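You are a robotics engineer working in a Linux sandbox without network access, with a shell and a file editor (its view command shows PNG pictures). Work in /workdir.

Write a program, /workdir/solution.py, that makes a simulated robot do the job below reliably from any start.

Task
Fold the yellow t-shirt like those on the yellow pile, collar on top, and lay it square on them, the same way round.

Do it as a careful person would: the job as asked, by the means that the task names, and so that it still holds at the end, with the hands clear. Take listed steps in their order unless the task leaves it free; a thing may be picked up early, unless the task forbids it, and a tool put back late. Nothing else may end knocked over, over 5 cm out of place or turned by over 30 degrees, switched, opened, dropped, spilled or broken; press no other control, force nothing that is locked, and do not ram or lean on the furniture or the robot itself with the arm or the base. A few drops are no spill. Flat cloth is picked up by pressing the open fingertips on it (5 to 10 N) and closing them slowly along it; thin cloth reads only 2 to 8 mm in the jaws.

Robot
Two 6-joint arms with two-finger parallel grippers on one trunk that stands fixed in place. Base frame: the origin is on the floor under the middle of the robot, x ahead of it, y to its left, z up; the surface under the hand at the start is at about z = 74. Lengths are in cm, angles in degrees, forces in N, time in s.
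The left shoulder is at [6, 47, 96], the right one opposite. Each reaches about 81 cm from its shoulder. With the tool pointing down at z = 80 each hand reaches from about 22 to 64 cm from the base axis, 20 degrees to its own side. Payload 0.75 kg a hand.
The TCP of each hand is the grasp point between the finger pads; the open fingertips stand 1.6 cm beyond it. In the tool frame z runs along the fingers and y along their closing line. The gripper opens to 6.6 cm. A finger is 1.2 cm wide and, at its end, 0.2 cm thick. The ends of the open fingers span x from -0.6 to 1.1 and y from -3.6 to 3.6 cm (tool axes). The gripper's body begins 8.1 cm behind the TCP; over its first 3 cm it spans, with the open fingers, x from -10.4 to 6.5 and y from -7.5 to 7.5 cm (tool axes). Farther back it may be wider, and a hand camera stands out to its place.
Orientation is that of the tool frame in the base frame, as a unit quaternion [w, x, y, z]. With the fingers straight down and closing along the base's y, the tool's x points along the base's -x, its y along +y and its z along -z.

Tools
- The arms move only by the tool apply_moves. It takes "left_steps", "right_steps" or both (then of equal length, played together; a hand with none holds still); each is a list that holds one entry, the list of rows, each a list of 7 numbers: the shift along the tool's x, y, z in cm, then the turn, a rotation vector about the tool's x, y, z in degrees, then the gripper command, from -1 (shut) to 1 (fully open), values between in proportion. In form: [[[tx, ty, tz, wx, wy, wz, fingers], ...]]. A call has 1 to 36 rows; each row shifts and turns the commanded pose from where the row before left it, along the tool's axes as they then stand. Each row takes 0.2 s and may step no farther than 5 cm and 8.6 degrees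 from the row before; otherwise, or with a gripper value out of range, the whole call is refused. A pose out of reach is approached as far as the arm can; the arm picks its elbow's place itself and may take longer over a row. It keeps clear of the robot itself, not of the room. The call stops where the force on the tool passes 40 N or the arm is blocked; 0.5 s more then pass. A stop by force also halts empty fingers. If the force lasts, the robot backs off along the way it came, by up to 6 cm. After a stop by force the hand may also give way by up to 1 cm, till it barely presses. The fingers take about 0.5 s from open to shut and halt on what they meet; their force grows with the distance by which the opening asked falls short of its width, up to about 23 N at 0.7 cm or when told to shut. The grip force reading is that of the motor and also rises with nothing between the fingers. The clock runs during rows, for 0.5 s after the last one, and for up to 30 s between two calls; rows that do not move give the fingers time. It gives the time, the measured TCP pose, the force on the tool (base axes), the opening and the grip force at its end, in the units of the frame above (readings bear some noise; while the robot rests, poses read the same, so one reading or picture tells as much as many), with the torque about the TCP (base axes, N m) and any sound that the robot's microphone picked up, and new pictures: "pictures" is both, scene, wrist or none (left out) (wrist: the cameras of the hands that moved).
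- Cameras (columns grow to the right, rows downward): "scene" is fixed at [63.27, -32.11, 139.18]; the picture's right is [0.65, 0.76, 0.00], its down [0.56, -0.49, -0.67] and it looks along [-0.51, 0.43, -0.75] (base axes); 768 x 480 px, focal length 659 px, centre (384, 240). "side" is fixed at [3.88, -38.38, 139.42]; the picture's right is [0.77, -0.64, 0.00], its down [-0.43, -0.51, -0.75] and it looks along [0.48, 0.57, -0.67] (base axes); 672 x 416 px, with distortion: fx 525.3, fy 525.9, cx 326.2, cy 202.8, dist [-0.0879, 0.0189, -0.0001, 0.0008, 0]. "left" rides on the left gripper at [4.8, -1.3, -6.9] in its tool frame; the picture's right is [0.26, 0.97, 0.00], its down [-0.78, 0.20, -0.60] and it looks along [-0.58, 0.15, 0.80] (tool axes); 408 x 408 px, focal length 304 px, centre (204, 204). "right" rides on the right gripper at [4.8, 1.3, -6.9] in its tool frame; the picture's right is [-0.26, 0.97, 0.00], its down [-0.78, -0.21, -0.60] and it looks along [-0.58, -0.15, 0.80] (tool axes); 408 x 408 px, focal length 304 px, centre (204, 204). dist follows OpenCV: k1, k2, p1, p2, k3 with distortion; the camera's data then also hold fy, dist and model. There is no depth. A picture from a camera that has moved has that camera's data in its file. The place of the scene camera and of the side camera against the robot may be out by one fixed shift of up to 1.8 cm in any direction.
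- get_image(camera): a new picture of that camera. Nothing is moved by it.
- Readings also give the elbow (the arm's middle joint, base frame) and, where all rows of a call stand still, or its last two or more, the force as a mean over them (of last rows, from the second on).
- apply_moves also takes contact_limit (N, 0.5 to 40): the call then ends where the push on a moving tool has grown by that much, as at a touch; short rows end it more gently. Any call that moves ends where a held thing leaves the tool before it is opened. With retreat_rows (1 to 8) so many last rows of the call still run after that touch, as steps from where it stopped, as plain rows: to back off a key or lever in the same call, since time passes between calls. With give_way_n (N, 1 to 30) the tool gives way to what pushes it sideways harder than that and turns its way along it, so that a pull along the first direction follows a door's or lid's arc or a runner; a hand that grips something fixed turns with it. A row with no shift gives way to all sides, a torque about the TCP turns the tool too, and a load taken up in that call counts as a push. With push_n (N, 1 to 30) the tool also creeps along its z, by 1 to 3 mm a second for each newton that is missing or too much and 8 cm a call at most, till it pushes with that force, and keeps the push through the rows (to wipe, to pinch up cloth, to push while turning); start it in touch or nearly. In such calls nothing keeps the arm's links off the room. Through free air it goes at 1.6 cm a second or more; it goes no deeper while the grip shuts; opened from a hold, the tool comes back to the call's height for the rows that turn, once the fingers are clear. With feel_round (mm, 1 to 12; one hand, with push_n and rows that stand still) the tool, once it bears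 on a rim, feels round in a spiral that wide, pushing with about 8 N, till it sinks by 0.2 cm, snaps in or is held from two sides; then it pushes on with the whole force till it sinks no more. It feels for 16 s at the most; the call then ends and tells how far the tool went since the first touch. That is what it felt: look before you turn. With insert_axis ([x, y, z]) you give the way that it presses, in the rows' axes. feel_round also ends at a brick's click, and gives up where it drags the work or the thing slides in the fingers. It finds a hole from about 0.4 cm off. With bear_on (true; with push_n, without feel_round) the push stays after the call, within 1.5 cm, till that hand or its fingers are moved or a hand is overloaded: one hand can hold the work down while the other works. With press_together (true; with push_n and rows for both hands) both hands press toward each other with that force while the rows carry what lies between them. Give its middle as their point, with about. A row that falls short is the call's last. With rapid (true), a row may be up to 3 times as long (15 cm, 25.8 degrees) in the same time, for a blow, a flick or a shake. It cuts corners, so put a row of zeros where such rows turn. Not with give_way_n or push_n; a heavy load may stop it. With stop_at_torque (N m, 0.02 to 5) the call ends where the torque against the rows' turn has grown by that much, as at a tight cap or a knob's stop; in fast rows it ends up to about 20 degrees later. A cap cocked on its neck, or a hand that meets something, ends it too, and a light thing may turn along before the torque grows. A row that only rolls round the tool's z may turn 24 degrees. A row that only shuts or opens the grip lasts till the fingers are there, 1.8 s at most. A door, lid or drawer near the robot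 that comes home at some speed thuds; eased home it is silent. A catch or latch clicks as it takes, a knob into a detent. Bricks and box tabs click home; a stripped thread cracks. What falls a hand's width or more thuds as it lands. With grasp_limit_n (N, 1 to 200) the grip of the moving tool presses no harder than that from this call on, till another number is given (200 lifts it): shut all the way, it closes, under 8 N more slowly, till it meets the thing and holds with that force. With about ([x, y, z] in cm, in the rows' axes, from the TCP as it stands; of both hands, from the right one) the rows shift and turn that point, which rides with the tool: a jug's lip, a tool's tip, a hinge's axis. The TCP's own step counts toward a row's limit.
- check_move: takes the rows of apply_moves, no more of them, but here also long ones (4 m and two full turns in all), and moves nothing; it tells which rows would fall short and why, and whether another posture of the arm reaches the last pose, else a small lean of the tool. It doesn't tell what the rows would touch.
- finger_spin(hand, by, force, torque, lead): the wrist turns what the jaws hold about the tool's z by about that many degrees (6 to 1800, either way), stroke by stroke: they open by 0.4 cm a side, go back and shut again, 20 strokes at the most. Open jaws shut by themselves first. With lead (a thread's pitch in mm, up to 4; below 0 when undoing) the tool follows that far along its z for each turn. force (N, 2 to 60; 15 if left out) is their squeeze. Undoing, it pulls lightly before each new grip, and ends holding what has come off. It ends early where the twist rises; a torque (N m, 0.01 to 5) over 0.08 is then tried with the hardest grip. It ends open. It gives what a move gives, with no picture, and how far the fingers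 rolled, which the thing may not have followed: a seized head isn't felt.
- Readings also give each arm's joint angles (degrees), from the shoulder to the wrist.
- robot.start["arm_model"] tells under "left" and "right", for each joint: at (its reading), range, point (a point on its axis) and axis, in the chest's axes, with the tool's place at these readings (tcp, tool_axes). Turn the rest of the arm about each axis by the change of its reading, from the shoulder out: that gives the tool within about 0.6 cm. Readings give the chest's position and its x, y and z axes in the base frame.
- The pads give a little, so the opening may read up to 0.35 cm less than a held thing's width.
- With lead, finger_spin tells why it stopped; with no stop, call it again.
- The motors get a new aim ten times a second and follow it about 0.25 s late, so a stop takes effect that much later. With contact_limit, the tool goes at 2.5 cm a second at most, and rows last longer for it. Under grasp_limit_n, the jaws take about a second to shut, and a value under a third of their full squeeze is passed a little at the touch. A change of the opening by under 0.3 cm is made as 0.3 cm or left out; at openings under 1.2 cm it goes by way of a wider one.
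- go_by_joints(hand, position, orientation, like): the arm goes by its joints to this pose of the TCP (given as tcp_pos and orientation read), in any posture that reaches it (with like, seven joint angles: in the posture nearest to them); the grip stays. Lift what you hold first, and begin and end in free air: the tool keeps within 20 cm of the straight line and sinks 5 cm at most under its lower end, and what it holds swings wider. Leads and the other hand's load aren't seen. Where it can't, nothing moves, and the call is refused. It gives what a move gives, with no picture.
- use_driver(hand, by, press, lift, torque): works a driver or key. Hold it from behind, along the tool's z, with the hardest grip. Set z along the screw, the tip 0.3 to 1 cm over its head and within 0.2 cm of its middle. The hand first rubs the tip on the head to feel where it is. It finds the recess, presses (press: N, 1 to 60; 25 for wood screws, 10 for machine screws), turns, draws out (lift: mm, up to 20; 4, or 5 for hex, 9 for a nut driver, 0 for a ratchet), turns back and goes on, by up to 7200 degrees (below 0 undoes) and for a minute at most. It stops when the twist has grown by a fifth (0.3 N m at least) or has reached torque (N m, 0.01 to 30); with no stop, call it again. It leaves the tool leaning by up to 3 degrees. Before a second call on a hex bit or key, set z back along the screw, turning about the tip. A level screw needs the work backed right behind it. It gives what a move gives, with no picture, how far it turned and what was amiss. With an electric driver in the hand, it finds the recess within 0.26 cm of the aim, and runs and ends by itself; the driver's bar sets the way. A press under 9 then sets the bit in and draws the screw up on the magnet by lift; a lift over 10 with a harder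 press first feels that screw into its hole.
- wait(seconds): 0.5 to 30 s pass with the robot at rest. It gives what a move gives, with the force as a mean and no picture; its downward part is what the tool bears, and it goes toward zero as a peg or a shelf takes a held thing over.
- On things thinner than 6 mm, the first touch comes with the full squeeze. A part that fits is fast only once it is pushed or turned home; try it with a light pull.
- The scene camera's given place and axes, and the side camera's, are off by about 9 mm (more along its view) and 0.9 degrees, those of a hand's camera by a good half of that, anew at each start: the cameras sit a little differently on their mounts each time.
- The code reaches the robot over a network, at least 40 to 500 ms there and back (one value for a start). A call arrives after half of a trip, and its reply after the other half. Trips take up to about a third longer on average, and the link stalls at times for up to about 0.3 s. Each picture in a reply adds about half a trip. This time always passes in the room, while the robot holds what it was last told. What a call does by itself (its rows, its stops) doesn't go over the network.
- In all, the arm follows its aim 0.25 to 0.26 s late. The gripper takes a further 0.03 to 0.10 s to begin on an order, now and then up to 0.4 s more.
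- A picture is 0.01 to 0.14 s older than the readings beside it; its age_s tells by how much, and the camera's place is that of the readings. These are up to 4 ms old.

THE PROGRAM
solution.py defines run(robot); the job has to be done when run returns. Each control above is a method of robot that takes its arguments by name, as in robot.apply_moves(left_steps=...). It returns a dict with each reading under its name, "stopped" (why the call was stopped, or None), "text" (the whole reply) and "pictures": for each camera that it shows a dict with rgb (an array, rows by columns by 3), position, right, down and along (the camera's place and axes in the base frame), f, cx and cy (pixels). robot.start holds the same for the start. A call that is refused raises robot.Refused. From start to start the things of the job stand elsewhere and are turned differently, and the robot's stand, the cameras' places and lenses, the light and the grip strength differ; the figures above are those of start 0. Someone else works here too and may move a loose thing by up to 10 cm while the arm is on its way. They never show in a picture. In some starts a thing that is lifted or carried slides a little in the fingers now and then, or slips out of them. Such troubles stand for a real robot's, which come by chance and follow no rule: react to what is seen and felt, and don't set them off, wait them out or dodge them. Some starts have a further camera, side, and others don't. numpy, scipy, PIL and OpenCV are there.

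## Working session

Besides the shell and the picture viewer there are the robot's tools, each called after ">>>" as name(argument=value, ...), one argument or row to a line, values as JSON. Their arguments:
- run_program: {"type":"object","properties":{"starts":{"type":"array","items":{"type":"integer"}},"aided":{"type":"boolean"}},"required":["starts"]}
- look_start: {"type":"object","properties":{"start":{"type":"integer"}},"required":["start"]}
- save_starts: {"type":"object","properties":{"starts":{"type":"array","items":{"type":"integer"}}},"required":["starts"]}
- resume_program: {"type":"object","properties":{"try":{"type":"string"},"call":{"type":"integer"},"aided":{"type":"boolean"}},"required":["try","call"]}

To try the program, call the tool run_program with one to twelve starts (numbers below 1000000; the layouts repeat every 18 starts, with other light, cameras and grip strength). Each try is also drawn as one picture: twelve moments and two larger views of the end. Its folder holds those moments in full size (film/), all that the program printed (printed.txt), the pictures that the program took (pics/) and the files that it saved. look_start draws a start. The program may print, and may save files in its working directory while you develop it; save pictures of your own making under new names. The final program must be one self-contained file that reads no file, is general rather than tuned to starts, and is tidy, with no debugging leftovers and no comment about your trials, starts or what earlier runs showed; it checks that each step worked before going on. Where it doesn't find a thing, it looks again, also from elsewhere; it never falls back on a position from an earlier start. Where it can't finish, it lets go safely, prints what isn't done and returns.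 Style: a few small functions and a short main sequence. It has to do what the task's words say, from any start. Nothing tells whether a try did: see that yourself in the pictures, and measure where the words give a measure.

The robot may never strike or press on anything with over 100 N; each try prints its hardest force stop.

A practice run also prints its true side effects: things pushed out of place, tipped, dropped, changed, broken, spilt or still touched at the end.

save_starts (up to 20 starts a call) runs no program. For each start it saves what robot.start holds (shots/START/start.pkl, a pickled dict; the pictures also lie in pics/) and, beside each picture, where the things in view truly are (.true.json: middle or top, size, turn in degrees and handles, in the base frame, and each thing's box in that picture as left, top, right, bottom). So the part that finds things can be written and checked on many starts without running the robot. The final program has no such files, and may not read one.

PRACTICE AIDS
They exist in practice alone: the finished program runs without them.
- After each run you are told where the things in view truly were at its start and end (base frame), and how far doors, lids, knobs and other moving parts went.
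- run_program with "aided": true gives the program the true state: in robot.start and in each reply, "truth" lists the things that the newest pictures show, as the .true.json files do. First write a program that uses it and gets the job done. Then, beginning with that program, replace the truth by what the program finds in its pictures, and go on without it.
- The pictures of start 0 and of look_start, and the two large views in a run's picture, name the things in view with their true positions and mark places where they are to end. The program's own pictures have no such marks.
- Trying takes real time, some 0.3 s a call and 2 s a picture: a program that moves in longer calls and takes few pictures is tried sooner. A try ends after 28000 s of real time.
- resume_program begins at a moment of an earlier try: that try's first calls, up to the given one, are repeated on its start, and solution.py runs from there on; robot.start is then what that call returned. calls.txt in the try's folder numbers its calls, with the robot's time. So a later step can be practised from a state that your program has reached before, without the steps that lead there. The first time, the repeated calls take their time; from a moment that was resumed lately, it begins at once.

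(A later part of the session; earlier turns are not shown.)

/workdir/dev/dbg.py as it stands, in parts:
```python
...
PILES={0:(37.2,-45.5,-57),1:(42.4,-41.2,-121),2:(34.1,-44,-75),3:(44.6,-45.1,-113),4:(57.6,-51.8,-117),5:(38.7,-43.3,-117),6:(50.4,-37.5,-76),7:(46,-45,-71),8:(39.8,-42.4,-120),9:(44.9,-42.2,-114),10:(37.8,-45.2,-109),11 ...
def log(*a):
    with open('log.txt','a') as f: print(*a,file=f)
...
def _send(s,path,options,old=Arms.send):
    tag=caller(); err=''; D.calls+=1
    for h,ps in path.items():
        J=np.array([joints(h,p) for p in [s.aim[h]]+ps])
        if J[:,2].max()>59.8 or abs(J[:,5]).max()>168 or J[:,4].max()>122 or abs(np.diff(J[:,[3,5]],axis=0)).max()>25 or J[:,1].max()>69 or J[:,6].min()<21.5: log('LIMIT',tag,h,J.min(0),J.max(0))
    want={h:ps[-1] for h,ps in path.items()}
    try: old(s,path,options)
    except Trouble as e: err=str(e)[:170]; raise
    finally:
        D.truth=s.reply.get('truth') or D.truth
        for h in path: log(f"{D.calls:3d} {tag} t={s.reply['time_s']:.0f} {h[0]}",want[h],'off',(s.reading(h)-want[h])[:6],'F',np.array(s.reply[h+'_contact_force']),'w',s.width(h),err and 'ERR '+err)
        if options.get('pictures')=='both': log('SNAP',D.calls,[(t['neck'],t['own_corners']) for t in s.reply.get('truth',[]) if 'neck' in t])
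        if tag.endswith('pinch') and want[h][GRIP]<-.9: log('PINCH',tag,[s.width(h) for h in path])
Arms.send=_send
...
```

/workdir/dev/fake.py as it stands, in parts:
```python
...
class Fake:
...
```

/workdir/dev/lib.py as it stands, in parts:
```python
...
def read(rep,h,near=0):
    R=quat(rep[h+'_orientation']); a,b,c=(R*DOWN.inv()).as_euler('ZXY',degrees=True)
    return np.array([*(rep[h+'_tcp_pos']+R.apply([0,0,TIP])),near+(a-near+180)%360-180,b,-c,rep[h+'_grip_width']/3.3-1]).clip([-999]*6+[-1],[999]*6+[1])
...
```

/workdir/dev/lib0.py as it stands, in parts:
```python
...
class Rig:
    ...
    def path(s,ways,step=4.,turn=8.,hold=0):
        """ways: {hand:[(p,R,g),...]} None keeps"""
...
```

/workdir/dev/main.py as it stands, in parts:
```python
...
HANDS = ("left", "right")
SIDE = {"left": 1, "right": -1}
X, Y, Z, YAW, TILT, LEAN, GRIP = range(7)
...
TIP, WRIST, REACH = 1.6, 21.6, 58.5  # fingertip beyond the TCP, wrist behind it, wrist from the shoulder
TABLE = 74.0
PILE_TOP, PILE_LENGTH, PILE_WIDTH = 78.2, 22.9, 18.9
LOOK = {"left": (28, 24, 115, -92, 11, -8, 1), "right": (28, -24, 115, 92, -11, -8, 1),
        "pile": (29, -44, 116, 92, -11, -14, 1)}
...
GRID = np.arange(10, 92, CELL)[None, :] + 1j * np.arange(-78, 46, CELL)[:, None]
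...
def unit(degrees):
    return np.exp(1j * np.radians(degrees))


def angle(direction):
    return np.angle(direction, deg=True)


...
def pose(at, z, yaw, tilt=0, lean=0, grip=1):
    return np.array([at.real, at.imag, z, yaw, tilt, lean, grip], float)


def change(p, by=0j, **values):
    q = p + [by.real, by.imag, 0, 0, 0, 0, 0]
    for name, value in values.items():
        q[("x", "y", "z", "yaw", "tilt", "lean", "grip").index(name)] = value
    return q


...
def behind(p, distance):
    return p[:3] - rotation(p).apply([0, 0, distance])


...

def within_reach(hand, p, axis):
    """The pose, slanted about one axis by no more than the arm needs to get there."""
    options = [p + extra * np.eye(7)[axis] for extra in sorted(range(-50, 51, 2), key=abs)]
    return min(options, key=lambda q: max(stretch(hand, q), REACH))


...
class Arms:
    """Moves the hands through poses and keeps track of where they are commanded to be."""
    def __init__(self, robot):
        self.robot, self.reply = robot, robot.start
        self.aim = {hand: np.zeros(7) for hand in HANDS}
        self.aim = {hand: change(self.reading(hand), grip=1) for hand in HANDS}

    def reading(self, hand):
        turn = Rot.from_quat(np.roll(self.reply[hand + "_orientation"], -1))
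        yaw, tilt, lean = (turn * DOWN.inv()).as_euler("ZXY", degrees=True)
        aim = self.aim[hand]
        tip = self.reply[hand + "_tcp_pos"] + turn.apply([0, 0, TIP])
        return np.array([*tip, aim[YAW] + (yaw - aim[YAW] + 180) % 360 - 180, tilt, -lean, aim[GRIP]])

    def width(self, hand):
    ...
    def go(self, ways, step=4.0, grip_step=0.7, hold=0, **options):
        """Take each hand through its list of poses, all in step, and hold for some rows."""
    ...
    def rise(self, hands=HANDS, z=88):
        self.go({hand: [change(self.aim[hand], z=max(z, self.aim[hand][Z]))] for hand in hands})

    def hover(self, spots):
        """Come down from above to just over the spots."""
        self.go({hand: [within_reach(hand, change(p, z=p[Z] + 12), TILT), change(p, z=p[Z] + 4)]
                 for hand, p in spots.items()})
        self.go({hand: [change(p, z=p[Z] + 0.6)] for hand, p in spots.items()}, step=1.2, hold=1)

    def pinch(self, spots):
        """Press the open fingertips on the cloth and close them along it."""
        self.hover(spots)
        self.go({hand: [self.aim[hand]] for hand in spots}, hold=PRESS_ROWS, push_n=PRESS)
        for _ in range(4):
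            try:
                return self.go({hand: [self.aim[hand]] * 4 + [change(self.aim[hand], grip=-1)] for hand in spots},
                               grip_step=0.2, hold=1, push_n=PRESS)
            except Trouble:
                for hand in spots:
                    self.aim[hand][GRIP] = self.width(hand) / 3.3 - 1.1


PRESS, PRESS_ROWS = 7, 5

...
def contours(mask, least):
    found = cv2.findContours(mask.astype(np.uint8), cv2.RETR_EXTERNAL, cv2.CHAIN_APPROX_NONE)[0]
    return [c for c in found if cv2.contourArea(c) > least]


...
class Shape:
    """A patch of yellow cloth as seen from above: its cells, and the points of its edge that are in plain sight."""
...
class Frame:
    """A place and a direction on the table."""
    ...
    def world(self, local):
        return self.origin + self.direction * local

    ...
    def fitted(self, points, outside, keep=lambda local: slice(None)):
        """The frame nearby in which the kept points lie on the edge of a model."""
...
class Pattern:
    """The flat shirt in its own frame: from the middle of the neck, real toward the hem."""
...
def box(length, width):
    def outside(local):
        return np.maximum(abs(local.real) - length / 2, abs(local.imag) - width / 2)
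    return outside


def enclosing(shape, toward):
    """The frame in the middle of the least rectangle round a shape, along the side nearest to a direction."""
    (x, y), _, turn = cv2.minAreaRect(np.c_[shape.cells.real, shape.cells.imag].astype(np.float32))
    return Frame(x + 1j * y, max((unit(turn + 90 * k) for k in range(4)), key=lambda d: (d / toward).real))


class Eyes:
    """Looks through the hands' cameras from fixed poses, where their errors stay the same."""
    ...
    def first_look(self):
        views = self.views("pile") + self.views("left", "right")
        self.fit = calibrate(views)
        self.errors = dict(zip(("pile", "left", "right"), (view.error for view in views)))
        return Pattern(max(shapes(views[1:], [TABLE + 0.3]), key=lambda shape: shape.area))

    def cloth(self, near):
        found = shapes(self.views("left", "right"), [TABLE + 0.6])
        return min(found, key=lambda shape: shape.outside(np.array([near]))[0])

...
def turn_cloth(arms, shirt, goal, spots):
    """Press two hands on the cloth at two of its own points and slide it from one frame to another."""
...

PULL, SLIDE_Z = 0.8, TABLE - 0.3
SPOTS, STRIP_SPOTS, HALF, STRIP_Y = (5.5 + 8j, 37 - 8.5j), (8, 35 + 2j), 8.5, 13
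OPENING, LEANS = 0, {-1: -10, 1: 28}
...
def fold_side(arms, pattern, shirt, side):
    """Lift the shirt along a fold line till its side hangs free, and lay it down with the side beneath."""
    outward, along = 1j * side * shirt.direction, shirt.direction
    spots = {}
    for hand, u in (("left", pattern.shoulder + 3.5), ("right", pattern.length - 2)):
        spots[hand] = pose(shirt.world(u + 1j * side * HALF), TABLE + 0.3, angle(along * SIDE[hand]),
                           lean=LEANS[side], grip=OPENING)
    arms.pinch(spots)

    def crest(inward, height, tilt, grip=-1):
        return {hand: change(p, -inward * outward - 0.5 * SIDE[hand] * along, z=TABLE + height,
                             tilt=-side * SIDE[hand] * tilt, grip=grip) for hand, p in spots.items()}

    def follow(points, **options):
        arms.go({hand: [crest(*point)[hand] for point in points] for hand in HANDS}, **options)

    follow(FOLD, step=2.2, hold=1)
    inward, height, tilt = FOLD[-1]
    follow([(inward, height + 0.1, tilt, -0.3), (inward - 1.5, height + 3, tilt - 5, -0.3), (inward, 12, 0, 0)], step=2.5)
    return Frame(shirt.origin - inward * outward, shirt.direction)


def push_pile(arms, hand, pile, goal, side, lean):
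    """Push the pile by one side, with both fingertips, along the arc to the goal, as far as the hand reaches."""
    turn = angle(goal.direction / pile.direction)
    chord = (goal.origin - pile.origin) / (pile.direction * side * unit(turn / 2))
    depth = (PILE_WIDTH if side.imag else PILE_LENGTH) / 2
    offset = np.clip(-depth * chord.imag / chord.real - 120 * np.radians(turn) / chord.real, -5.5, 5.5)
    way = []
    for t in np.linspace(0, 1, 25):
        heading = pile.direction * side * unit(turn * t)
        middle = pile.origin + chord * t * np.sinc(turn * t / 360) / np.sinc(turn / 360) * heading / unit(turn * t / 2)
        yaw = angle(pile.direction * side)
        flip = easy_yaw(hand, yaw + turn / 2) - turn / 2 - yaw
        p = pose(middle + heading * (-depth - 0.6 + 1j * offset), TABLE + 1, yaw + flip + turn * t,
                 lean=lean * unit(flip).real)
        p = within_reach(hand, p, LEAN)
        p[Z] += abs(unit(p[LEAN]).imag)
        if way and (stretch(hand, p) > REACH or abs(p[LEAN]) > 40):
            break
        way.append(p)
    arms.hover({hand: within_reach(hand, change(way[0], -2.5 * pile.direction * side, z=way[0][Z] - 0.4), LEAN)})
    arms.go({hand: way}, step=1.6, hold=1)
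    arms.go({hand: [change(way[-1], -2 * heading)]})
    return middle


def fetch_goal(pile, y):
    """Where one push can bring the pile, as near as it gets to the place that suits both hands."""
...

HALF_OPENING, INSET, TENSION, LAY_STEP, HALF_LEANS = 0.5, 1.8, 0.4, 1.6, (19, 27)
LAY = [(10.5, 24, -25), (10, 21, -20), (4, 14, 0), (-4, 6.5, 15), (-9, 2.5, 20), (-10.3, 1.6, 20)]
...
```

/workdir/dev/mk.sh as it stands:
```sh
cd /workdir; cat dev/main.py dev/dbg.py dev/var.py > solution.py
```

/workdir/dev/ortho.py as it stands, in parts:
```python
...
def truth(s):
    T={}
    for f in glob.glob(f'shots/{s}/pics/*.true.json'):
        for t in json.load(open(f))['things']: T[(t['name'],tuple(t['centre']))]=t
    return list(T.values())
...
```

```bash
cd /workdir && python3 - <<'E'
s=open('dev/main.py').read()
# orientation trim
s=s.replace('''def within_reach(hand, p, axis):''','''def bearing(hand, p):
    return unit(angle((behind(p, WRIST) - [6, 47 * SIDE[hand], 96]) @ [1, 1j, 0]))


def within_reach(hand, p, axis):''')
s=s.replace('''        self.aim = {hand: change(self.reading(hand), grip=1) for hand in HANDS}
''','''        self.aim = {hand: change(self.reading(hand), grip=1) for hand in HANDS}
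        self.askew = {hand: np.zeros(3) for hand in HANDS}

    def trued(self, hand, p):
        """The pose to ask for so that the hand, which sits askew on its arm, truly stands as wanted."""
        x, y, z = self.askew[hand]
        level = (x + 1j * y) * bearing(hand, p) / bearing(hand, np.array(LOOK[hand], float)) / unit(p[YAW])
        return p + [0, 0, 0, -z, -level.real, level.imag, 0]
''')
a=s.index('    def pinch(self, spots):'); b=s.index('PRESS, PRESS_ROWS')
s=s[:a]+'''    def shut_on(self, hands, press):
        self.go({hand: [self.aim[hand]] for hand in hands}, hold=PRESS_ROWS, push_n=press)
        for _ in range(4):
            try:
                return self.go({hand: [self.aim[hand]] * 2 + [change(self.aim[hand], grip=-1)] for hand in hands},
                               grip_step=0.2, hold=1, push_n=press)
            except Trouble:
                for hand in hands:
                    self.aim[hand][GRIP] = self.width(hand) / 3.3 - 1.1

    def pinch(self, spots, least, press=7):
        """Press the open fingertips on the cloth and close them along it, till each hand holds enough layers."""
        spots = {hand: self.trued(hand, p) for hand, p in spots.items()}
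        self.hover(spots)
        self.shut_on(spots, press)
        for tilt in (0, 3, -3):
            spots = {hand: p for hand, p in spots.items() if self.width(hand) < least}
            if not spots:
                return
            again = {hand: change(p, z=p[Z] + 1.5, tilt=p[TILT] + tilt, grip=min(1, p[GRIP] + 0.3)) for hand, p in spots.items()}
            self.go({hand: [change(self.aim[hand], z=self.aim[hand][Z] + 0.4), change(p, z=p[Z] - 0.5), p,
                            change(p, z=p[Z] - 0.9)] for hand, p in again.items()}, hold=1)
            self.shut_on(spots, press + 3)


'''+s[b:]
s=s.replace("    arms.pinch(spots)\n","    arms.pinch(spots, 0.24)\n")
s=s.replace('''        return Pattern(max(''','''        self.arms.askew = {hand: self.errors[hand][3:] for hand in HANDS}
        return Pattern(max(''')
s=s.replace("PULL, SLIDE_Z = 0.8,","PULL, SLIDE_Z = 0.35,")
# push with height trim
s=s.replace('''        p[Z] += abs(unit(p[LEAN]).imag)
''','''        p[Z] += 0.8 * abs(unit(p[LEAN]).imag)
''')
s=s.replace('''    arms.go({hand: way}, step=1.6, hold=1)
    arms.go({hand: [change(way[-1], -2 * heading)]})
''','''    lift = 0.4
    for part in np.array_split(way, max(1, int(abs(chord) * t / 6))):
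        lift += 0.8 * (part[0][Z] + lift * 0 - arms.reading(hand)[Z]) if part[0][Z] else 0
        lift = np.clip(lift, -0.3, 1.6)
        arms.go({hand: [arms.trued(hand, change(p, z=p[Z] + lift)) for p in part]}, step=1.6)
    arms.go({hand: [change(arms.aim[hand], -2 * heading, z=arms.aim[hand][Z] + 0.5)]})
''')
a=s.index('HALF_OPENING, INSET')
s=s[:a]+'''HALF_OPENING, INSET, TENSION, HALF_LEANS = 0.5, 1.8, 0.3, (19, 27)
ROLL = [(0.5, 5, -10), (9, 14.5, -38), (9.5, 15, -38), (0, 12, -20), (-12, 11, -5), (-21, 6, 0), (-25, 1.6, 3)]
SNAP = dict(pictures="both")
MODE, CORNER, CORNER_OPENING, CORNER_PRESS, DRAG_H = "II", 4, 0.5, 9, 11


class Crest:
    """Both hands holding the cloth near its two edges, on a line across it."""

    def __init__(self, arms, width):
        self.arms, self.half = arms, width / 2 - INSET

    def poses(self, frame, forward, z, tilt=0, grip=-1):
        leans = dict(zip(HANDS, HALF_LEANS))
        return {hand: within_reach(hand, pose(frame.world(forward + 1j * SIDE[hand] * self.half), z,
                                              angle(frame.direction) - 90 * SIDE[hand], -SIDE[hand] * tilt,
                                              leans[hand], grip), LEAN) for hand in HANDS}

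    def take(self, frame, forward, opening, least, press=7):
        self.arms.pinch(self.poses(frame, forward, TABLE + 0.8, 0, opening), least, press)
        self.half += TENSION

    def follow(self, frame, floor, points, **options):
        ways = [self.poses(frame, forward, floor + z, *rest) for forward, z, *rest in points]
        self.arms.go({hand: [way[hand] for way in ways] for hand in HANDS}, **options, **SNAP)

    def release(self, frame, floor, forward, z, tilt, away):
        self.follow(frame, floor, [(forward, z + 0.1, tilt, -0.2), (forward + away, z + 3, tilt, -0.2),
                                   (forward + away, 12, 0, -0.2)], step=2.5)


def across(shape, at):
    """The frame on the cloth's middle line at some way from its middle, and its width there."""
    frame = enclosing(shape, 1)
    local = frame.local(shape.cells)
    at = at(local.real.min(), local.real.max())
    side = local.imag[abs(local.real - at) < 2]
    return Frame(frame.world(at + 0.5j * (side.min() + side.max())), frame.direction), np.ptp(side)


def fold_half(arms, shape):
    strip, width = across(shape, lambda near, far: far - 22.6)
    crest = Crest(arms, width)
    crest.take(strip, 0, HALF_OPENING, 0.55)
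    shift = 25 - (strip.origin.real + ROLL[-1][0])
    points = ROLL[:1] + [(f + shift, z, t) for f, z, t in ROLL[1:]]
    crest.follow(strip, TABLE, points[:3], step=2, hold=1)
    crest.follow(strip, TABLE, points[3:5], step=2)
    crest.follow(strip, TABLE, points[5:], step=2, hold=1)
    crest.release(strip, TABLE, *points[-1], -0.5)


def carry_onto(arms, shape, pile):
    packet, width = across(shape, lambda near, far: far - 1.5 - CORNER)
    crest = Crest(arms, width)
    crest.take(packet, 0, CORNER_OPENING, 1.0, CORNER_PRESS)
    length = packet.origin.real - shape.cells.real.min()
    crest.follow(packet, TABLE, [(-1, 5, 0), (-8, 15, 0), (-14, length + 8, 0)], step=2, hold=1)
    crest.follow(pile, PILE_TOP, [(-9.5, length + 4, 0)], step=1.6, hold=3)
    end = 10 - CORNER
    crest.follow(pile, PILE_TOP, [(-9.5, length + 1, 0), (-4, length - 4, -5), (end - 3, 7, -5), (end, 2.2, 0)], step=1.6, hold=1)
    crest.release(pile, PILE_TOP, end, 2.2, 0, 0)


def slide_out(arms, shape, goal):
    packet, _ = across(shape, lambda near, far: near + 12)
    way = [within_reach("right", pose(at, TABLE + 0.8, angle(goal + 12 - 6 + 47j)), LEAN)
           for at in np.linspace(packet.origin, goal + 12, 8)]
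    way = [arms.trued("right", p) for p in way]
    arms.hover({"right": way[0]})
    arms.go({"right": [arms.aim["right"]]}, hold=4, push_n=5)
    arms.go({"right": [change(p, z=arms.aim["right"][Z]) for p in way]}, step=1.6, hold=1, push_n=5)


def drag_onto(arms, shape, pile):
    packet, width = across(shape, lambda near, far: near + 2.2)
    crest = Crest(arms, width)
    crest.take(packet, 0, 0.2, 0.55)
    crest.follow(packet, TABLE, [(0, 4, -10), (-3, 4.2 + DRAG_H * 0.6, -20)], step=2)
    crest.follow(pile, PILE_TOP, [(6, DRAG_H, -20), (-2, DRAG_H, -10)], step=1.6)
    crest.follow(pile, PILE_TOP, [(-7, DRAG_H * 0.6, 0), (-9.5, 2.2, 0)], step=1.6, hold=1)
    crest.release(pile, PILE_TOP, -9.5, 2.2, 0, -0.3)


def run(robot):
    arms = Arms(robot)
    eyes = Eyes(arms)
    pattern = eyes.first_look()
    shirt, length = pattern.frame, pattern.length
    centre = shirt.world(length / 2)
    centre = max(centre.real, 45) + 1j * (centre.imag + np.clip(1 - centre.imag, -4.5, 4.5))
    goal = Frame(centre + 1j * length / 2, -1j)
    turn_cloth(arms, shirt, goal, SPOTS)
    shape = eyes.cloth(centre)
    shirt = goal.fitted(shape.edge, pattern.outside)
    shirt = fold_side(arms, pattern, shirt, -1)
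    shape = eyes.cloth(centre)
    shirt = shirt.fitted(shape.edge, pattern.outside, lambda local: local.imag > -5)
    shirt = fold_side(arms, pattern, shirt, 1)
    shape = eyes.cloth(centre)
    strip = enclosing(shape, shirt.direction)
    goal = Frame(50 + (9j if MODE == "II" else -2j) + length / 2, -1)
    turn_cloth(arms, Frame(strip.world(-length / 2), strip.direction), goal, STRIP_SPOTS)
    shape = eyes.cloth(goal.world(length / 2))
    fold_half(arms, shape)
    shape = eyes.cloth(shape.middle - 14)
    home = eyes.pile(44 - 44j)
    if MODE == "II":
        target = fetch_goal(home, shape.cells.imag.min() - 2)
    else:
        target = fetch_goal(home, 4)
        slide_out(arms, shape, target.world(14))
    push_pile(arms, "right", home, target, 1j, 18)
    pile = eyes.pile(target.origin)
    shape = eyes.cloth(shape.middle if MODE == "II" else target.world(25))
    (carry_onto if MODE == "II" else drag_onto)(arms, shape, pile)
    pile = eyes.pile(pile.origin, PILE_TOP + 1)
    near = push_pile(arms, "left", pile, home, -1j, 30)
    arms.go({"left": [change(arms.aim["left"], 5j, z=92), np.array(LOOK["left"], float)]})
    pile = eyes.pile(near, PILE_TOP + 1)
    push_pile(arms, "right", pile, home, -1j, 30)
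    eyes.pile(home.origin, PILE_TOP + 1)
'''
s=s.replace("(8, 35 + 2j), 8.5, 13","(12, 35 + 1j), 8.7, 13")
s=s.replace("part[0][Z] + lift * 0 - arms.reading(hand)[Z]) if part[0][Z] else 0","part[0][Z] - arms.reading(hand)[Z])")
s=s.replace("z=way[0][Z] - 0.4)","z=way[0][Z] - 0.3)")
open('dev/main.py','w').write(s)
s=open('dev/dbg.py').read()
s=s.replace("if tag.endswith('pinch') and","if tag.endswith('shut_on') and").replace("log('PINCH',tag,[s.width(h) for h in path])","log('PINCH',{h[0]:s.width(h) for h in path})")
open('dev/dbg.py','w').write(s)
E
cat > dev/dry2.py <<'E'
# motion-only dry run: fake eyes
import sys,os,importlib.util,numpy as np,json,glob,cv2
sys.path.insert(0,'/workdir/dev'); from fake import Fake; import ortho as O
sp=importlib.util.spec_from_file_location('s','/workdir/solution.py'); m=importlib.util.module_from_spec(sp); sp.loader.exec_module(m)
os.chdir('/workdir'); T={s:[t for t in O.truth(s) if 'neck' in t][0] for s in range(18)}; os.chdir('/tmp'); os.system('rm -f log.txt')
class Pat: length=43.5; shoulder=.6
def rect(F,l,w):
    return m.Shape(m.contours(m.box(l,w)(F.local(m.GRID))<0,10)[0],np.ones(m.GRID.shape,bool))
m.Arms.width=lambda s,h:2
base=dict(m.__dict__)
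for s in map(int,sys.argv[1:]):
    m.log('==',s); m.__dict__.update(base); m.__dict__.update(m.VARIANTS.get(s,{}))
    A=m.Arms(Fake(s)); N=T[s]['neck'][0]+1j*T[s]['neck'][1]; F=m.Frame; L=43.5
    def look(): A.rise(); A.go({h:[np.array(m.LOOK[h],float)] for h in m.HANDS})
    look(); shirt=F(N,m.unit(3)); c=shirt.world(L/2); c=max(c.real,45)+1j*(c.imag+np.clip(1-c.imag,-4.5,4.5)); g=F(c+1j*L/2,-1j)
    m.turn_cloth(A,shirt,g,m.SPOTS); look(); g=m.fold_side(A,Pat,g,-1); look(); g=m.fold_side(A,Pat,g,1); look()
    y=9j if m.MODE=='II' else -2j
    m.turn_cloth(A,g,F(50+y+L/2,-1),m.STRIP_SPOTS); look(); m.fold_half(A,rect(F(50.5+y,1),44,18)); look(); P=rect(F(36+y,1),23,18)
    x,yy,a=m.PILES[s]; home=F(x+1j*yy,m.unit(a+90)); t=m.fetch_goal(home,-2 if m.MODE=='II' else 4); m.log('== goal',f'{home.origin:.0f} {a+90} -> {t.origin:.1f} {m.angle(t.direction):.0f}')
    if m.MODE!='II': m.slide_out(A,P,t.world(14)); P=rect(F(t.world(25.5),1),23,18)
    m.push_pile(A,'right',home,t,1j,18); look(); (m.carry_onto if m.MODE=='II' else m.drag_onto)(A,P,t); look()
    nr=m.push_pile(A,'left',t,home,-1j,30); sh=abs(nr-t.origin)/abs(t.origin-home.origin)
    m.push_pile(A,'right',F(nr,t.direction*m.unit(sh*m.angle(home.direction/t.direction))),home,-1j,30)
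os.system("grep -E 'LIMIT|==' log.txt | cut -c1-150")
E
cat > dev/var.py <<'E'
R1=[(0.5, 5, -10), (9, 11.5, -38), (9.5, 12, -38), (0, 10, -20), (-12, 9, -5), (-21, 5, 0), (-25, 1.6, 3)]
R2=[(0.5, 5, -10), (8, 16.5, -38), (8.5, 17, -38), (0, 13, -20), (-12, 12, -5), (-21, 7, 0), (-25, 1.6, 3)]
VARIANTS={0:dict(MODE='R',ROLL=R2),2:dict(MODE='R',DRAG_H=7),7:dict(MODE='R',DRAG_H=14),13:dict(MODE='R'),
 8:dict(ROLL=R2),12:dict(CORNER=2.3,CORNER_OPENING=1),14:dict(CORNER=5,CORNER_OPENING=1,CORNER_PRESS=12),10:dict(ROLL=R1,CORNER=3,CORNER_OPENING=1,CORNER_PRESS=6)}
E
sh dev/mk.sh; python3 dev/dry2.py 0 2 7 13 8 12 14 10
```

```text
== 0
== goal 37-46j 33 -> 36.2-5.9j 6
LIMIT push_pile/hover right [ -24.3   19.1   41.7   -0.     6.2 -153.5   43.8] [37.2 59.7 54.3 69.7 75.8  0.  49.2]
== 2
== goal 34-44j 15 -> 36.5-5.1j 2
LIMIT push_pile/hover right [ -28.1    7.9   34.7   -0.     6.6 -144.4   36.4] [36.9 60.  54.4 73.5 67.7  0.  49.2]
== 7
== goal 46-45j 19 -> 36.4-5.1j 2
LIMIT push_pile/hover right [ -19.5   31.5   46.9   -0.     6.6 -135.3   49.2] [36.9 60.  54.4 61.6 80.3  0.  53.1]
== 13
== goal 36-38j 32 -> 36.4-5.1j 2
LIMIT push_pile/hover right [ -15.2   11.8   37.1   -0.     6.4 -146.7   41.7] [36.9 59.9 54.4 67.4 70.2  0.  49.1]
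== 8
== goal 40-42j -30 -> 37.1-11.5j 4
== 12
== goal 42-41j 8 -> 36.4-11.9j 6
== 14
== goal 37-39j 2 -> 36.6-11.9j 6
== 10
== goal 38-45j -19 -> 36.3-11.9j 6
```

```bash
cd /workdir && python3 - <<'E'
s=open('dev/main.py').read()
s=s.replace("        slide_out(arms, shape, target.world(14))\n","        slide_out(arms, shape, target.world(14))\n        eyes.cloth(target.world(25))\n")
open('dev/main.py','w').write(s)
E
sed -i 's/m.slide_out(A,P,t.world(14));/m.slide_out(A,P,t.world(14)); look();/' dev/dry2.py; sh dev/mk.sh; python3 dev/dry2.py 0 2 7 13 | grep LIM
```

```text
(no output)
```

>>> run_program(
  starts=[0,2,7,8,10,12,13,14],
  aided=true,
)

```text
start 0: the program ran to its end; ended at 167 s after 59 calls; force stops 1, the hardest at 40 N; side effects: club pile was pushed out of place; picture: runs/013_start0/film.png
truly, at the start (base frame, cm): yellow t-shirt middle [42.2, -7.2, 74.2], its own corners (two of the hem, then the upper outer ends) [[66.1, -22.8, 74.2], [64.6, 10.4, 74.2], [29.6, 17.4, 74.3], [31.9, -33.0, 74.3]], the middle of its top edge [21.9, -8.2, 74.2], 100% lying open; folded yellow t-shirt middle [37.2, -45.5, 77.1], turned -57.0 degrees; letter cube middle [26.1, 32.8, 75.6], turned -86.0 degrees; round bead middle [30.5, 35.2, 75.7], turned -74.0 degrees; folded yellow t-shirt middle [37.5, -46.6, 75.0], turned -59.0 degrees; beadable pen middle [40.8, 40.0, 83.0], turned -90.0 degrees; letter cube middle [26.1, 37.6, 75.6], turned -90.0 degrees; end ball middle [30.5, 40.0, 75.7], turned -90.0 degrees; pin board middle [28.3, 40.0, 74.7], turned -90.0 degrees; letter cube middle [26.1, 42.4, 75.6], turned -94.0 degrees; round bead middle [30.5, 44.8, 75.7], turned -82.0 degrees; letter cube middle [26.1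, 47.2, 75.6], turned -98.0 degrees
truly, at the end (base frame, cm): yellow t-shirt middle [59.2, -3.4, 75.2], its own corners (two of the hem, then the upper outer ends) [[60.0, -1.1, 74.1], [57.0, -6.9, 74.1], [64.0, 1.2, 74.7], [65.8, -7.5, 74.1]], the middle of its top edge [72.8, -4.6, 74.2], 31% lying open; folded yellow t-shirt middle [32.8, -19.1, 75.0], turned -74.0 degrees; folded yellow t-shirt middle [33.0, -18.7, 77.1], turned -73.0 degrees; letter cube middle [26.1, 32.8, 75.6], turned -86.0 degrees; round bead middle [30.5, 35.2, 75.7], turned -74.0 degrees; beadable pen middle [40.8, 40.0, 83.0], turned -90.0 degrees; letter cube middle [26.1, 37.6, 75.6], turned -90.0 degrees; end ball middle [30.5, 40.0, 75.7], turned -90.0 degrees; letter cube middle [26.1, 42.4, 75.6], turned -94.0 degrees; pin board middle [28.3, 40.0, 74.7], turned -90.0 degrees

start 2: the program ran to its end; ended at 157 s after 53 calls; force stops 0; side effects: none; picture: runs/013_start2/film.png
truly, at the start (base frame, cm): yellow t-shirt middle [41.7, 2.0, 74.2], its own corners (two of the hem, then the upper outer ends) [[65.7, -13.4, 74.2], [63.9, 19.8, 74.2], [28.9, 26.6, 74.3], [31.5, -23.8, 74.3]], the middle of its top edge [21.4, 0.9, 74.2], 100% lying open; letter cube middle [26.1, 37.8, 75.6], turned -86.0 degrees; round bead middle [30.5, 40.2, 75.7], turned -74.0 degrees; beadable pen middle [40.8, 45.0, 83.0], turned -90.0 degrees; folded yellow t-shirt middle [34.1, -44.0, 77.1], turned -75.0 degrees; letter cube middle [26.1, 42.6, 75.6], turned -90.0 degrees; end ball middle [30.5, 45.0, 75.7], turned -90.0 degrees; folded yellow t-shirt middle [34.3, -44.3, 75.0], turned -77.0 degrees; pin board middle [28.3, 45.0, 74.7], turned -90.0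 degrees; letter cube middle [26.1, 47.4, 75.6], turned -94.0 degrees; round bead middle [30.5, 49.8, 75.7], turned -82.0 degrees
truly, at the end (base frame, cm): yellow t-shirt middle [59.9, -5.4, 75.3], its own corners (two of the hem, then the upper outer ends) [[57.6, 0.3, 74.1], [57.3, -8.5, 74.1], [64.3, -5.9, 75.3], [64.3, -3.0, 75.1]], the middle of its top edge [72.6, -9.7, 74.2], 30% lying open; folded yellow t-shirt middle [34.1, -44.0, 77.1], turned -75.0 degrees; folded yellow t-shirt middle [34.3, -44.3, 75.0], turned -77.0 degrees; letter cube middle [26.1, 37.8, 75.6], turned -86.0 degrees; round bead middle [30.5, 40.2, 75.7], turned -74.0 degrees; beadable pen middle [40.8, 45.0, 83.0], turned -90.0 degrees; letter cube middle [26.1, 42.6, 75.6], turned -90.0 degrees

start 7: the program ran to its end; ended at 79 s after 30 calls; force stops 1, the hardest at 40 N; side effects: club tee is still touched; picture: runs/013_start7/film.png
truly, at the start (base frame, cm): yellow t-shirt middle [41.7, 2.0, 74.2], its own corners (two of the hem, then the upper outer ends) [[65.7, -13.5, 74.2], [63.9, 19.8, 74.2], [28.9, 26.6, 74.3], [31.5, -23.8, 74.3]], the middle of its top edge [21.4, 0.9, 74.2], 100% lying open; beadable pen middle [40.8, 45.0, 83.0], turned -90.0 degrees; end ball middle [30.5, 45.0, 75.7], turned -90.0 degrees; pin board middle [28.3, 45.0, 74.7], turned -90.0 degrees; round bead middle [30.5, 49.8, 75.7], turned -82.0 degrees; leaflet middle [74.2, 41.5, 87.3], turned -90.0 degrees; letter cube middle [26.1, 52.2, 75.6], turned -98.0 degrees
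truly, at the end (base frame, cm): yellow t-shirt middle [45.5, 2.9, 74.5], its own corners (two of the hem, then the upper outer ends) [[39.0, -20.2, 74.2], [58.5, -19.6, 74.6], [66.3, 15.9, 74.2], [46.3, 12.8, 74.1]], the middle of its top edge [43.9, 22.3, 74.2], 75% lying open; folded yellow t-shirt middle [46.0, -45.0, 77.1], turned -71.0 degrees; folded yellow t-shirt middle [46.2, -45.5, 75.0], turned -74.0 degrees; beadable pen middle [40.8, 45.0, 83.0], turned -90.0 degrees; end ball middle [30.5, 45.0, 75.7], turned -90.0 degrees; leaflet middle [74.2, 41.5, 87.3], turned -90.0 degrees; pin board middle [28.3, 45.0, 74.7], turned -90.0 degrees; round bead middle [30.5, 49.8, 75.7], turned -82.0 degrees; letter cube middle [26.1, 52.2, 75.6], turned -98.0 degrees

start 8: the program ran to its end; ended at 295 s after 103 calls; force stops 4, the hardest at 40 N; side effects: club pile was pushed out of place; picture: runs/013_start8/film.png
truly, at the start (base frame, cm): yellow t-shirt middle [41.7, 2.0, 74.2], its own corners (two of the hem, then the upper outer ends) [[65.7, -13.5, 74.2], [63.9, 19.8, 74.2], [28.9, 26.6, 74.3], [31.5, -23.8, 74.3]], the middle of its top edge [21.4, 0.9, 74.2], 100% lying open; letter cube middle [26.1, 37.8, 75.6], turned -86.0 degrees; round bead middle [30.5, 40.2, 75.7], turned -74.0 degrees; letter cube middle [26.1, 42.6, 75.6], turned -90.0 degrees
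truly, at the end (base frame, cm): yellow t-shirt middle [40.2, -39.3, 78.2], its own corners (two of the hem, then the upper outer ends) [[31.7, -21.8, 74.2], [37.1, -30.4, 74.2], [42.5, -48.9, 78.3], [45.7, -38.4, 78.3]], the middle of its top edge [54.8, -46.2, 78.3], 40% lying open; letter cube middle [26.1, 37.8, 75.6], turned -86.0 degrees; folded yellow t-shirt middle [45.7, -44.0, 77.1], turned -104.0 degrees; round bead middle [30.5, 40.2, 75.7], turned -74.0 degrees; beadable pen middle [40.8, 45.0, 83.0], turned -90.0 degrees; letter cube middle [26.1, 42.6, 75.6], turned -90.0 degrees

start 10: the program ran to its end; ended at 158 s after 53 calls; force stops 0; side effects: none; picture: runs/013_start10/film.png
truly, at the start (base frame, cm): yellow t-shirt middle [41.7, 2.0, 74.2], its own corners (two of the hem, then the upper outer ends) [[65.7, -13.5, 74.2], [63.9, 19.8, 74.2], [28.9, 26.6, 74.3], [31.5, -23.8, 74.3]], the middle of its top edge [21.4, 0.9, 74.2], 100% lying open; letter cube middle [26.1, 37.8, 75.6], turned -86.0 degrees; round bead middle [30.5, 40.2, 75.7], turned -74.0 degrees; beadable pen middle [40.8, 45.0, 83.0], turned -90.0 degrees; letter cube middle [26.1, 42.6, 75.6], turned -90.0 degrees; end ball middle [30.5, 45.0, 75.7], turned -90.0 degrees; pin board middle [28.3, 45.0, 74.7], turned -90.0 degrees; folded yellow t-shirt middle [37.8, -45.2, 77.1], turned -109.0 degrees; letter cube middle [26.1, 47.4, 75.6], turned -94.0 degrees; round bead middle [30.5, 49.8, 75.7], turned -82.0 degrees; folded yellow t-shirt middle [37.3, -45.8, 75.0], turned -111.0 degrees; letter cube middle [26.1, 52.2, 75.6], turned -98.0 degrees
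truly, at the end (base frame, cm): yellow t-shirt middle [32.7, 7.9, 75.5], its own corners (two of the hem, then the upper outer ends) [[25.5, 10.0, 74.1], [26.5, 4.8, 74.1], [39.7, 9.5, 74.4], [34.6, 14.1, 76.5]], the middle of its top edge [45.8, 8.3, 74.3], 27% lying open; folded yellow t-shirt middle [37.8, -45.2, 77.1], turned -109.0 degrees; folded yellow t-shirt middle [37.3, -45.8, 75.0], turned -111.0 degrees; letter cube middle [26.1, 37.8, 75.6], turned -86.0 degrees; round bead middle [30.5, 40.2, 75.7], turned -74.0 degrees; beadable pen middle [40.8, 45.0, 83.0], turned -90.0 degrees; letter cube middle [26.1, 42.6, 75.6], turned -90.0 degrees

start 12: the program ran to its end; ended at 241 s after 79 calls; force stops 1, the hardest at 40 N; side effects: club pile was pushed out of place; club tee is still touched; picture: runs/013_start12/film.png
truly, at the start (base frame, cm): yellow t-shirt middle [41.7, 2.0, 74.2], its own corners (two of the hem, then the upper outer ends) [[65.7, -13.5, 74.2], [63.9, 19.8, 74.2], [28.9, 26.6, 74.3], [31.5, -23.8, 74.3]], the middle of its top edge [21.4, 0.9, 74.2], 100% lying open; letter cube middle [26.1, 37.8, 75.6], turned -86.0 degrees; round bead middle [30.5, 40.2, 75.7], turned -74.0 degrees; beadable pen middle [40.8, 45.0, 83.0], turned -90.0 degrees; letter cube middle [26.1, 42.6, 75.6], turned -90.0 degrees; folded yellow t-shirt middle [41.6, -41.2, 77.1], turned -82.0 degrees; pin board middle [28.3, 45.0, 74.7], turned -90.0 degrees; folded yellow t-shirt middle [41.8, -41.4, 75.0], turned -84.0 degrees; round bead middle [30.5, 49.8, 75.7], turned -82.0 degrees
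truly, at the end (base frame, cm): yellow t-shirt middle [34.1, -15.1, 78.7], its own corners (two of the hem, then the upper outer ends) [[25.5, -2.7, 75.4], [28.1, -6.2, 75.4], [37.4, -23.4, 78.2], [42.9, -13.8, 78.7]], the middle of its top edge [45.1, -18.7, 78.3], 33% lying open; folded yellow t-shirt middle [38.3, -16.5, 75.0], turned -81.0 degrees; folded yellow t-shirt middle [38.3, -17.3, 77.1], turned -79.0 degrees; letter cube middle [26.1, 37.8, 75.6], turned -86.0 degrees

start 13: the program ran to its end; ended at 181 s after 64 calls; force stops 1, the hardest at 40 N; side effects: club pile was pushed out of place; picture: runs/013_start13/film.png
truly, at the start (base frame, cm): yellow t-shirt middle [41.7, 2.0, 74.2], its own corners (two of the hem, then the upper outer ends) [[65.7, -13.5, 74.2], [63.9, 19.8, 74.2], [28.9, 26.6, 74.3], [31.5, -23.8, 74.3]], the middle of its top edge [21.4, 0.9, 74.2], 100% lying open; folded yellow t-shirt middle [35.8, -37.7, 77.1], turned -58.0 degrees; folded yellow t-shirt middle [36.1, -38.9, 75.0], turned -61.0 degrees; letter cube middle [26.1, 37.8, 75.6], turned -86.0 degrees; round bead middle [30.5, 40.2, 75.7], turned -74.0 degrees; letter cube middle [26.1, 42.6, 75.6], turned -90.0 degrees
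truly, at the end (base frame, cm): yellow t-shirt middle [59.0, -4.5, 75.2], its own corners (two of the hem, then the upper outer ends) [[59.1, 0.3, 74.1], [55.9, -8.6, 74.1], [64.5, 0.9, 74.5], [63.9, -8.2, 74.1]], the middle of its top edge [72.3, -7.2, 74.2], 32% lying open; folded yellow t-shirt middle [31.4, -14.9, 75.0], turned -80.0 degrees; folded yellow t-shirt middle [31.3, -14.9, 77.1], turned -77.0 degrees; letter cube middle [26.1, 37.8, 75.6], turned -86.0 degrees; round bead middle [30.5, 40.2, 75.7], turned -74.0 degrees; beadable pen middle [40.8, 45.0, 83.0], turned -90.0 degrees; letter cube middle [26.1, 42.6, 75.6], turned -90.0 degrees

start 14: the program ran to its end; ended at 166 s after 57 calls; force stops 1, the hardest at 40 N; side effects: club pile was pushed out of place; picture: runs/013_start14/film.png
truly, at the start (base frame, cm): yellow t-shirt middle [41.7, 2.0, 74.2], its own corners (two of the hem, then the upper outer ends) [[65.7, -13.5, 74.2], [63.9, 19.8, 74.2], [28.9, 26.6, 74.3], [31.5, -23.8, 74.3]], the middle of its top edge [21.4, 0.9, 74.2], 100% lying open; letter cube middle [26.1, 37.8, 75.6], turned -86.0 degrees; round bead middle [30.5, 40.2, 75.7], turned -74.0 degrees; beadable pen middle [40.8, 45.0, 83.0], turned -90.0 degrees; letter cube middle [26.1, 42.6, 75.6], turned -90.0 degrees; end ball middle [30.5, 45.0, 75.7], turned -90.0 degrees; pin board middle [28.3, 45.0, 74.7], turned -90.0 degrees; letter cube middle [26.1, 47.4, 75.6], turned -94.0 degrees; round bead middle [30.5, 49.8, 75.7], turned -82.0 degrees; letter cube middle [26.1, 52.2, 75.6], turned -98.0 degrees; folded yellow t-shirt middle [37.1, -38.7, 77.1], turned -88.0 degrees
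truly, at the end (base frame, cm): yellow t-shirt middle [32.8, 7.7, 75.4], its own corners (two of the hem, then the upper outer ends) [[30.0, 10.2, 74.1], [30.0, 3.5, 74.1], [36.8, 8.9, 74.1], [34.7, 13.3, 77.2]], the middle of its top edge [46.1, 7.4, 74.2], 29% lying open; folded yellow t-shirt middle [38.2, -20.0, 75.0], turned -85.0 degrees; folded yellow t-shirt middle [38.0, -19.8, 77.1], turned -82.0 degrees; letter cube middle [26.1, 37.8, 75.6], turned -86.0 degrees; round bead middle [30.5, 40.2, 75.7], turned -74.0 degrees; beadable pen middle [40.8, 45.0, 83.0], turned -90.0 degrees; letter cube middle [26.1, 42.6, 75.6], turned -90.0 degrees
```

```bash
cd /workdir; ls runs | tail -20; wc -l dev/*.py
```

```text
011_start2
011_start3
011_start6
011_start7
012_start0
012_start12
012_start13
012_start14
012_start2
012_start3
012_start7
012_start8
013_start0
013_start10
013_start12
013_start13
013_start14
013_start2
013_start7
013_start8
   43 dev/base.py
   70 dev/dbg.py
   24 dev/dry2.py
   20 dev/e1.py
   71 dev/e2.py
   50 dev/e3.py
   15 dev/e4.py
   61 dev/e5.py
   56 dev/e6.py
   44 dev/e7.py
   27 dev/e8.py
   24 dev/fake.py
    7 dev/fin.py
   86 dev/lib.py
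   65 dev/lib0.py
   36 dev/lib1.py
   10 dev/m.py
  605 dev/main.py
   23 dev/mont.py
   16 dev/off.py
   30 dev/ortho.py
   46 dev/see.py
    4 dev/var.py
 1433 total
```

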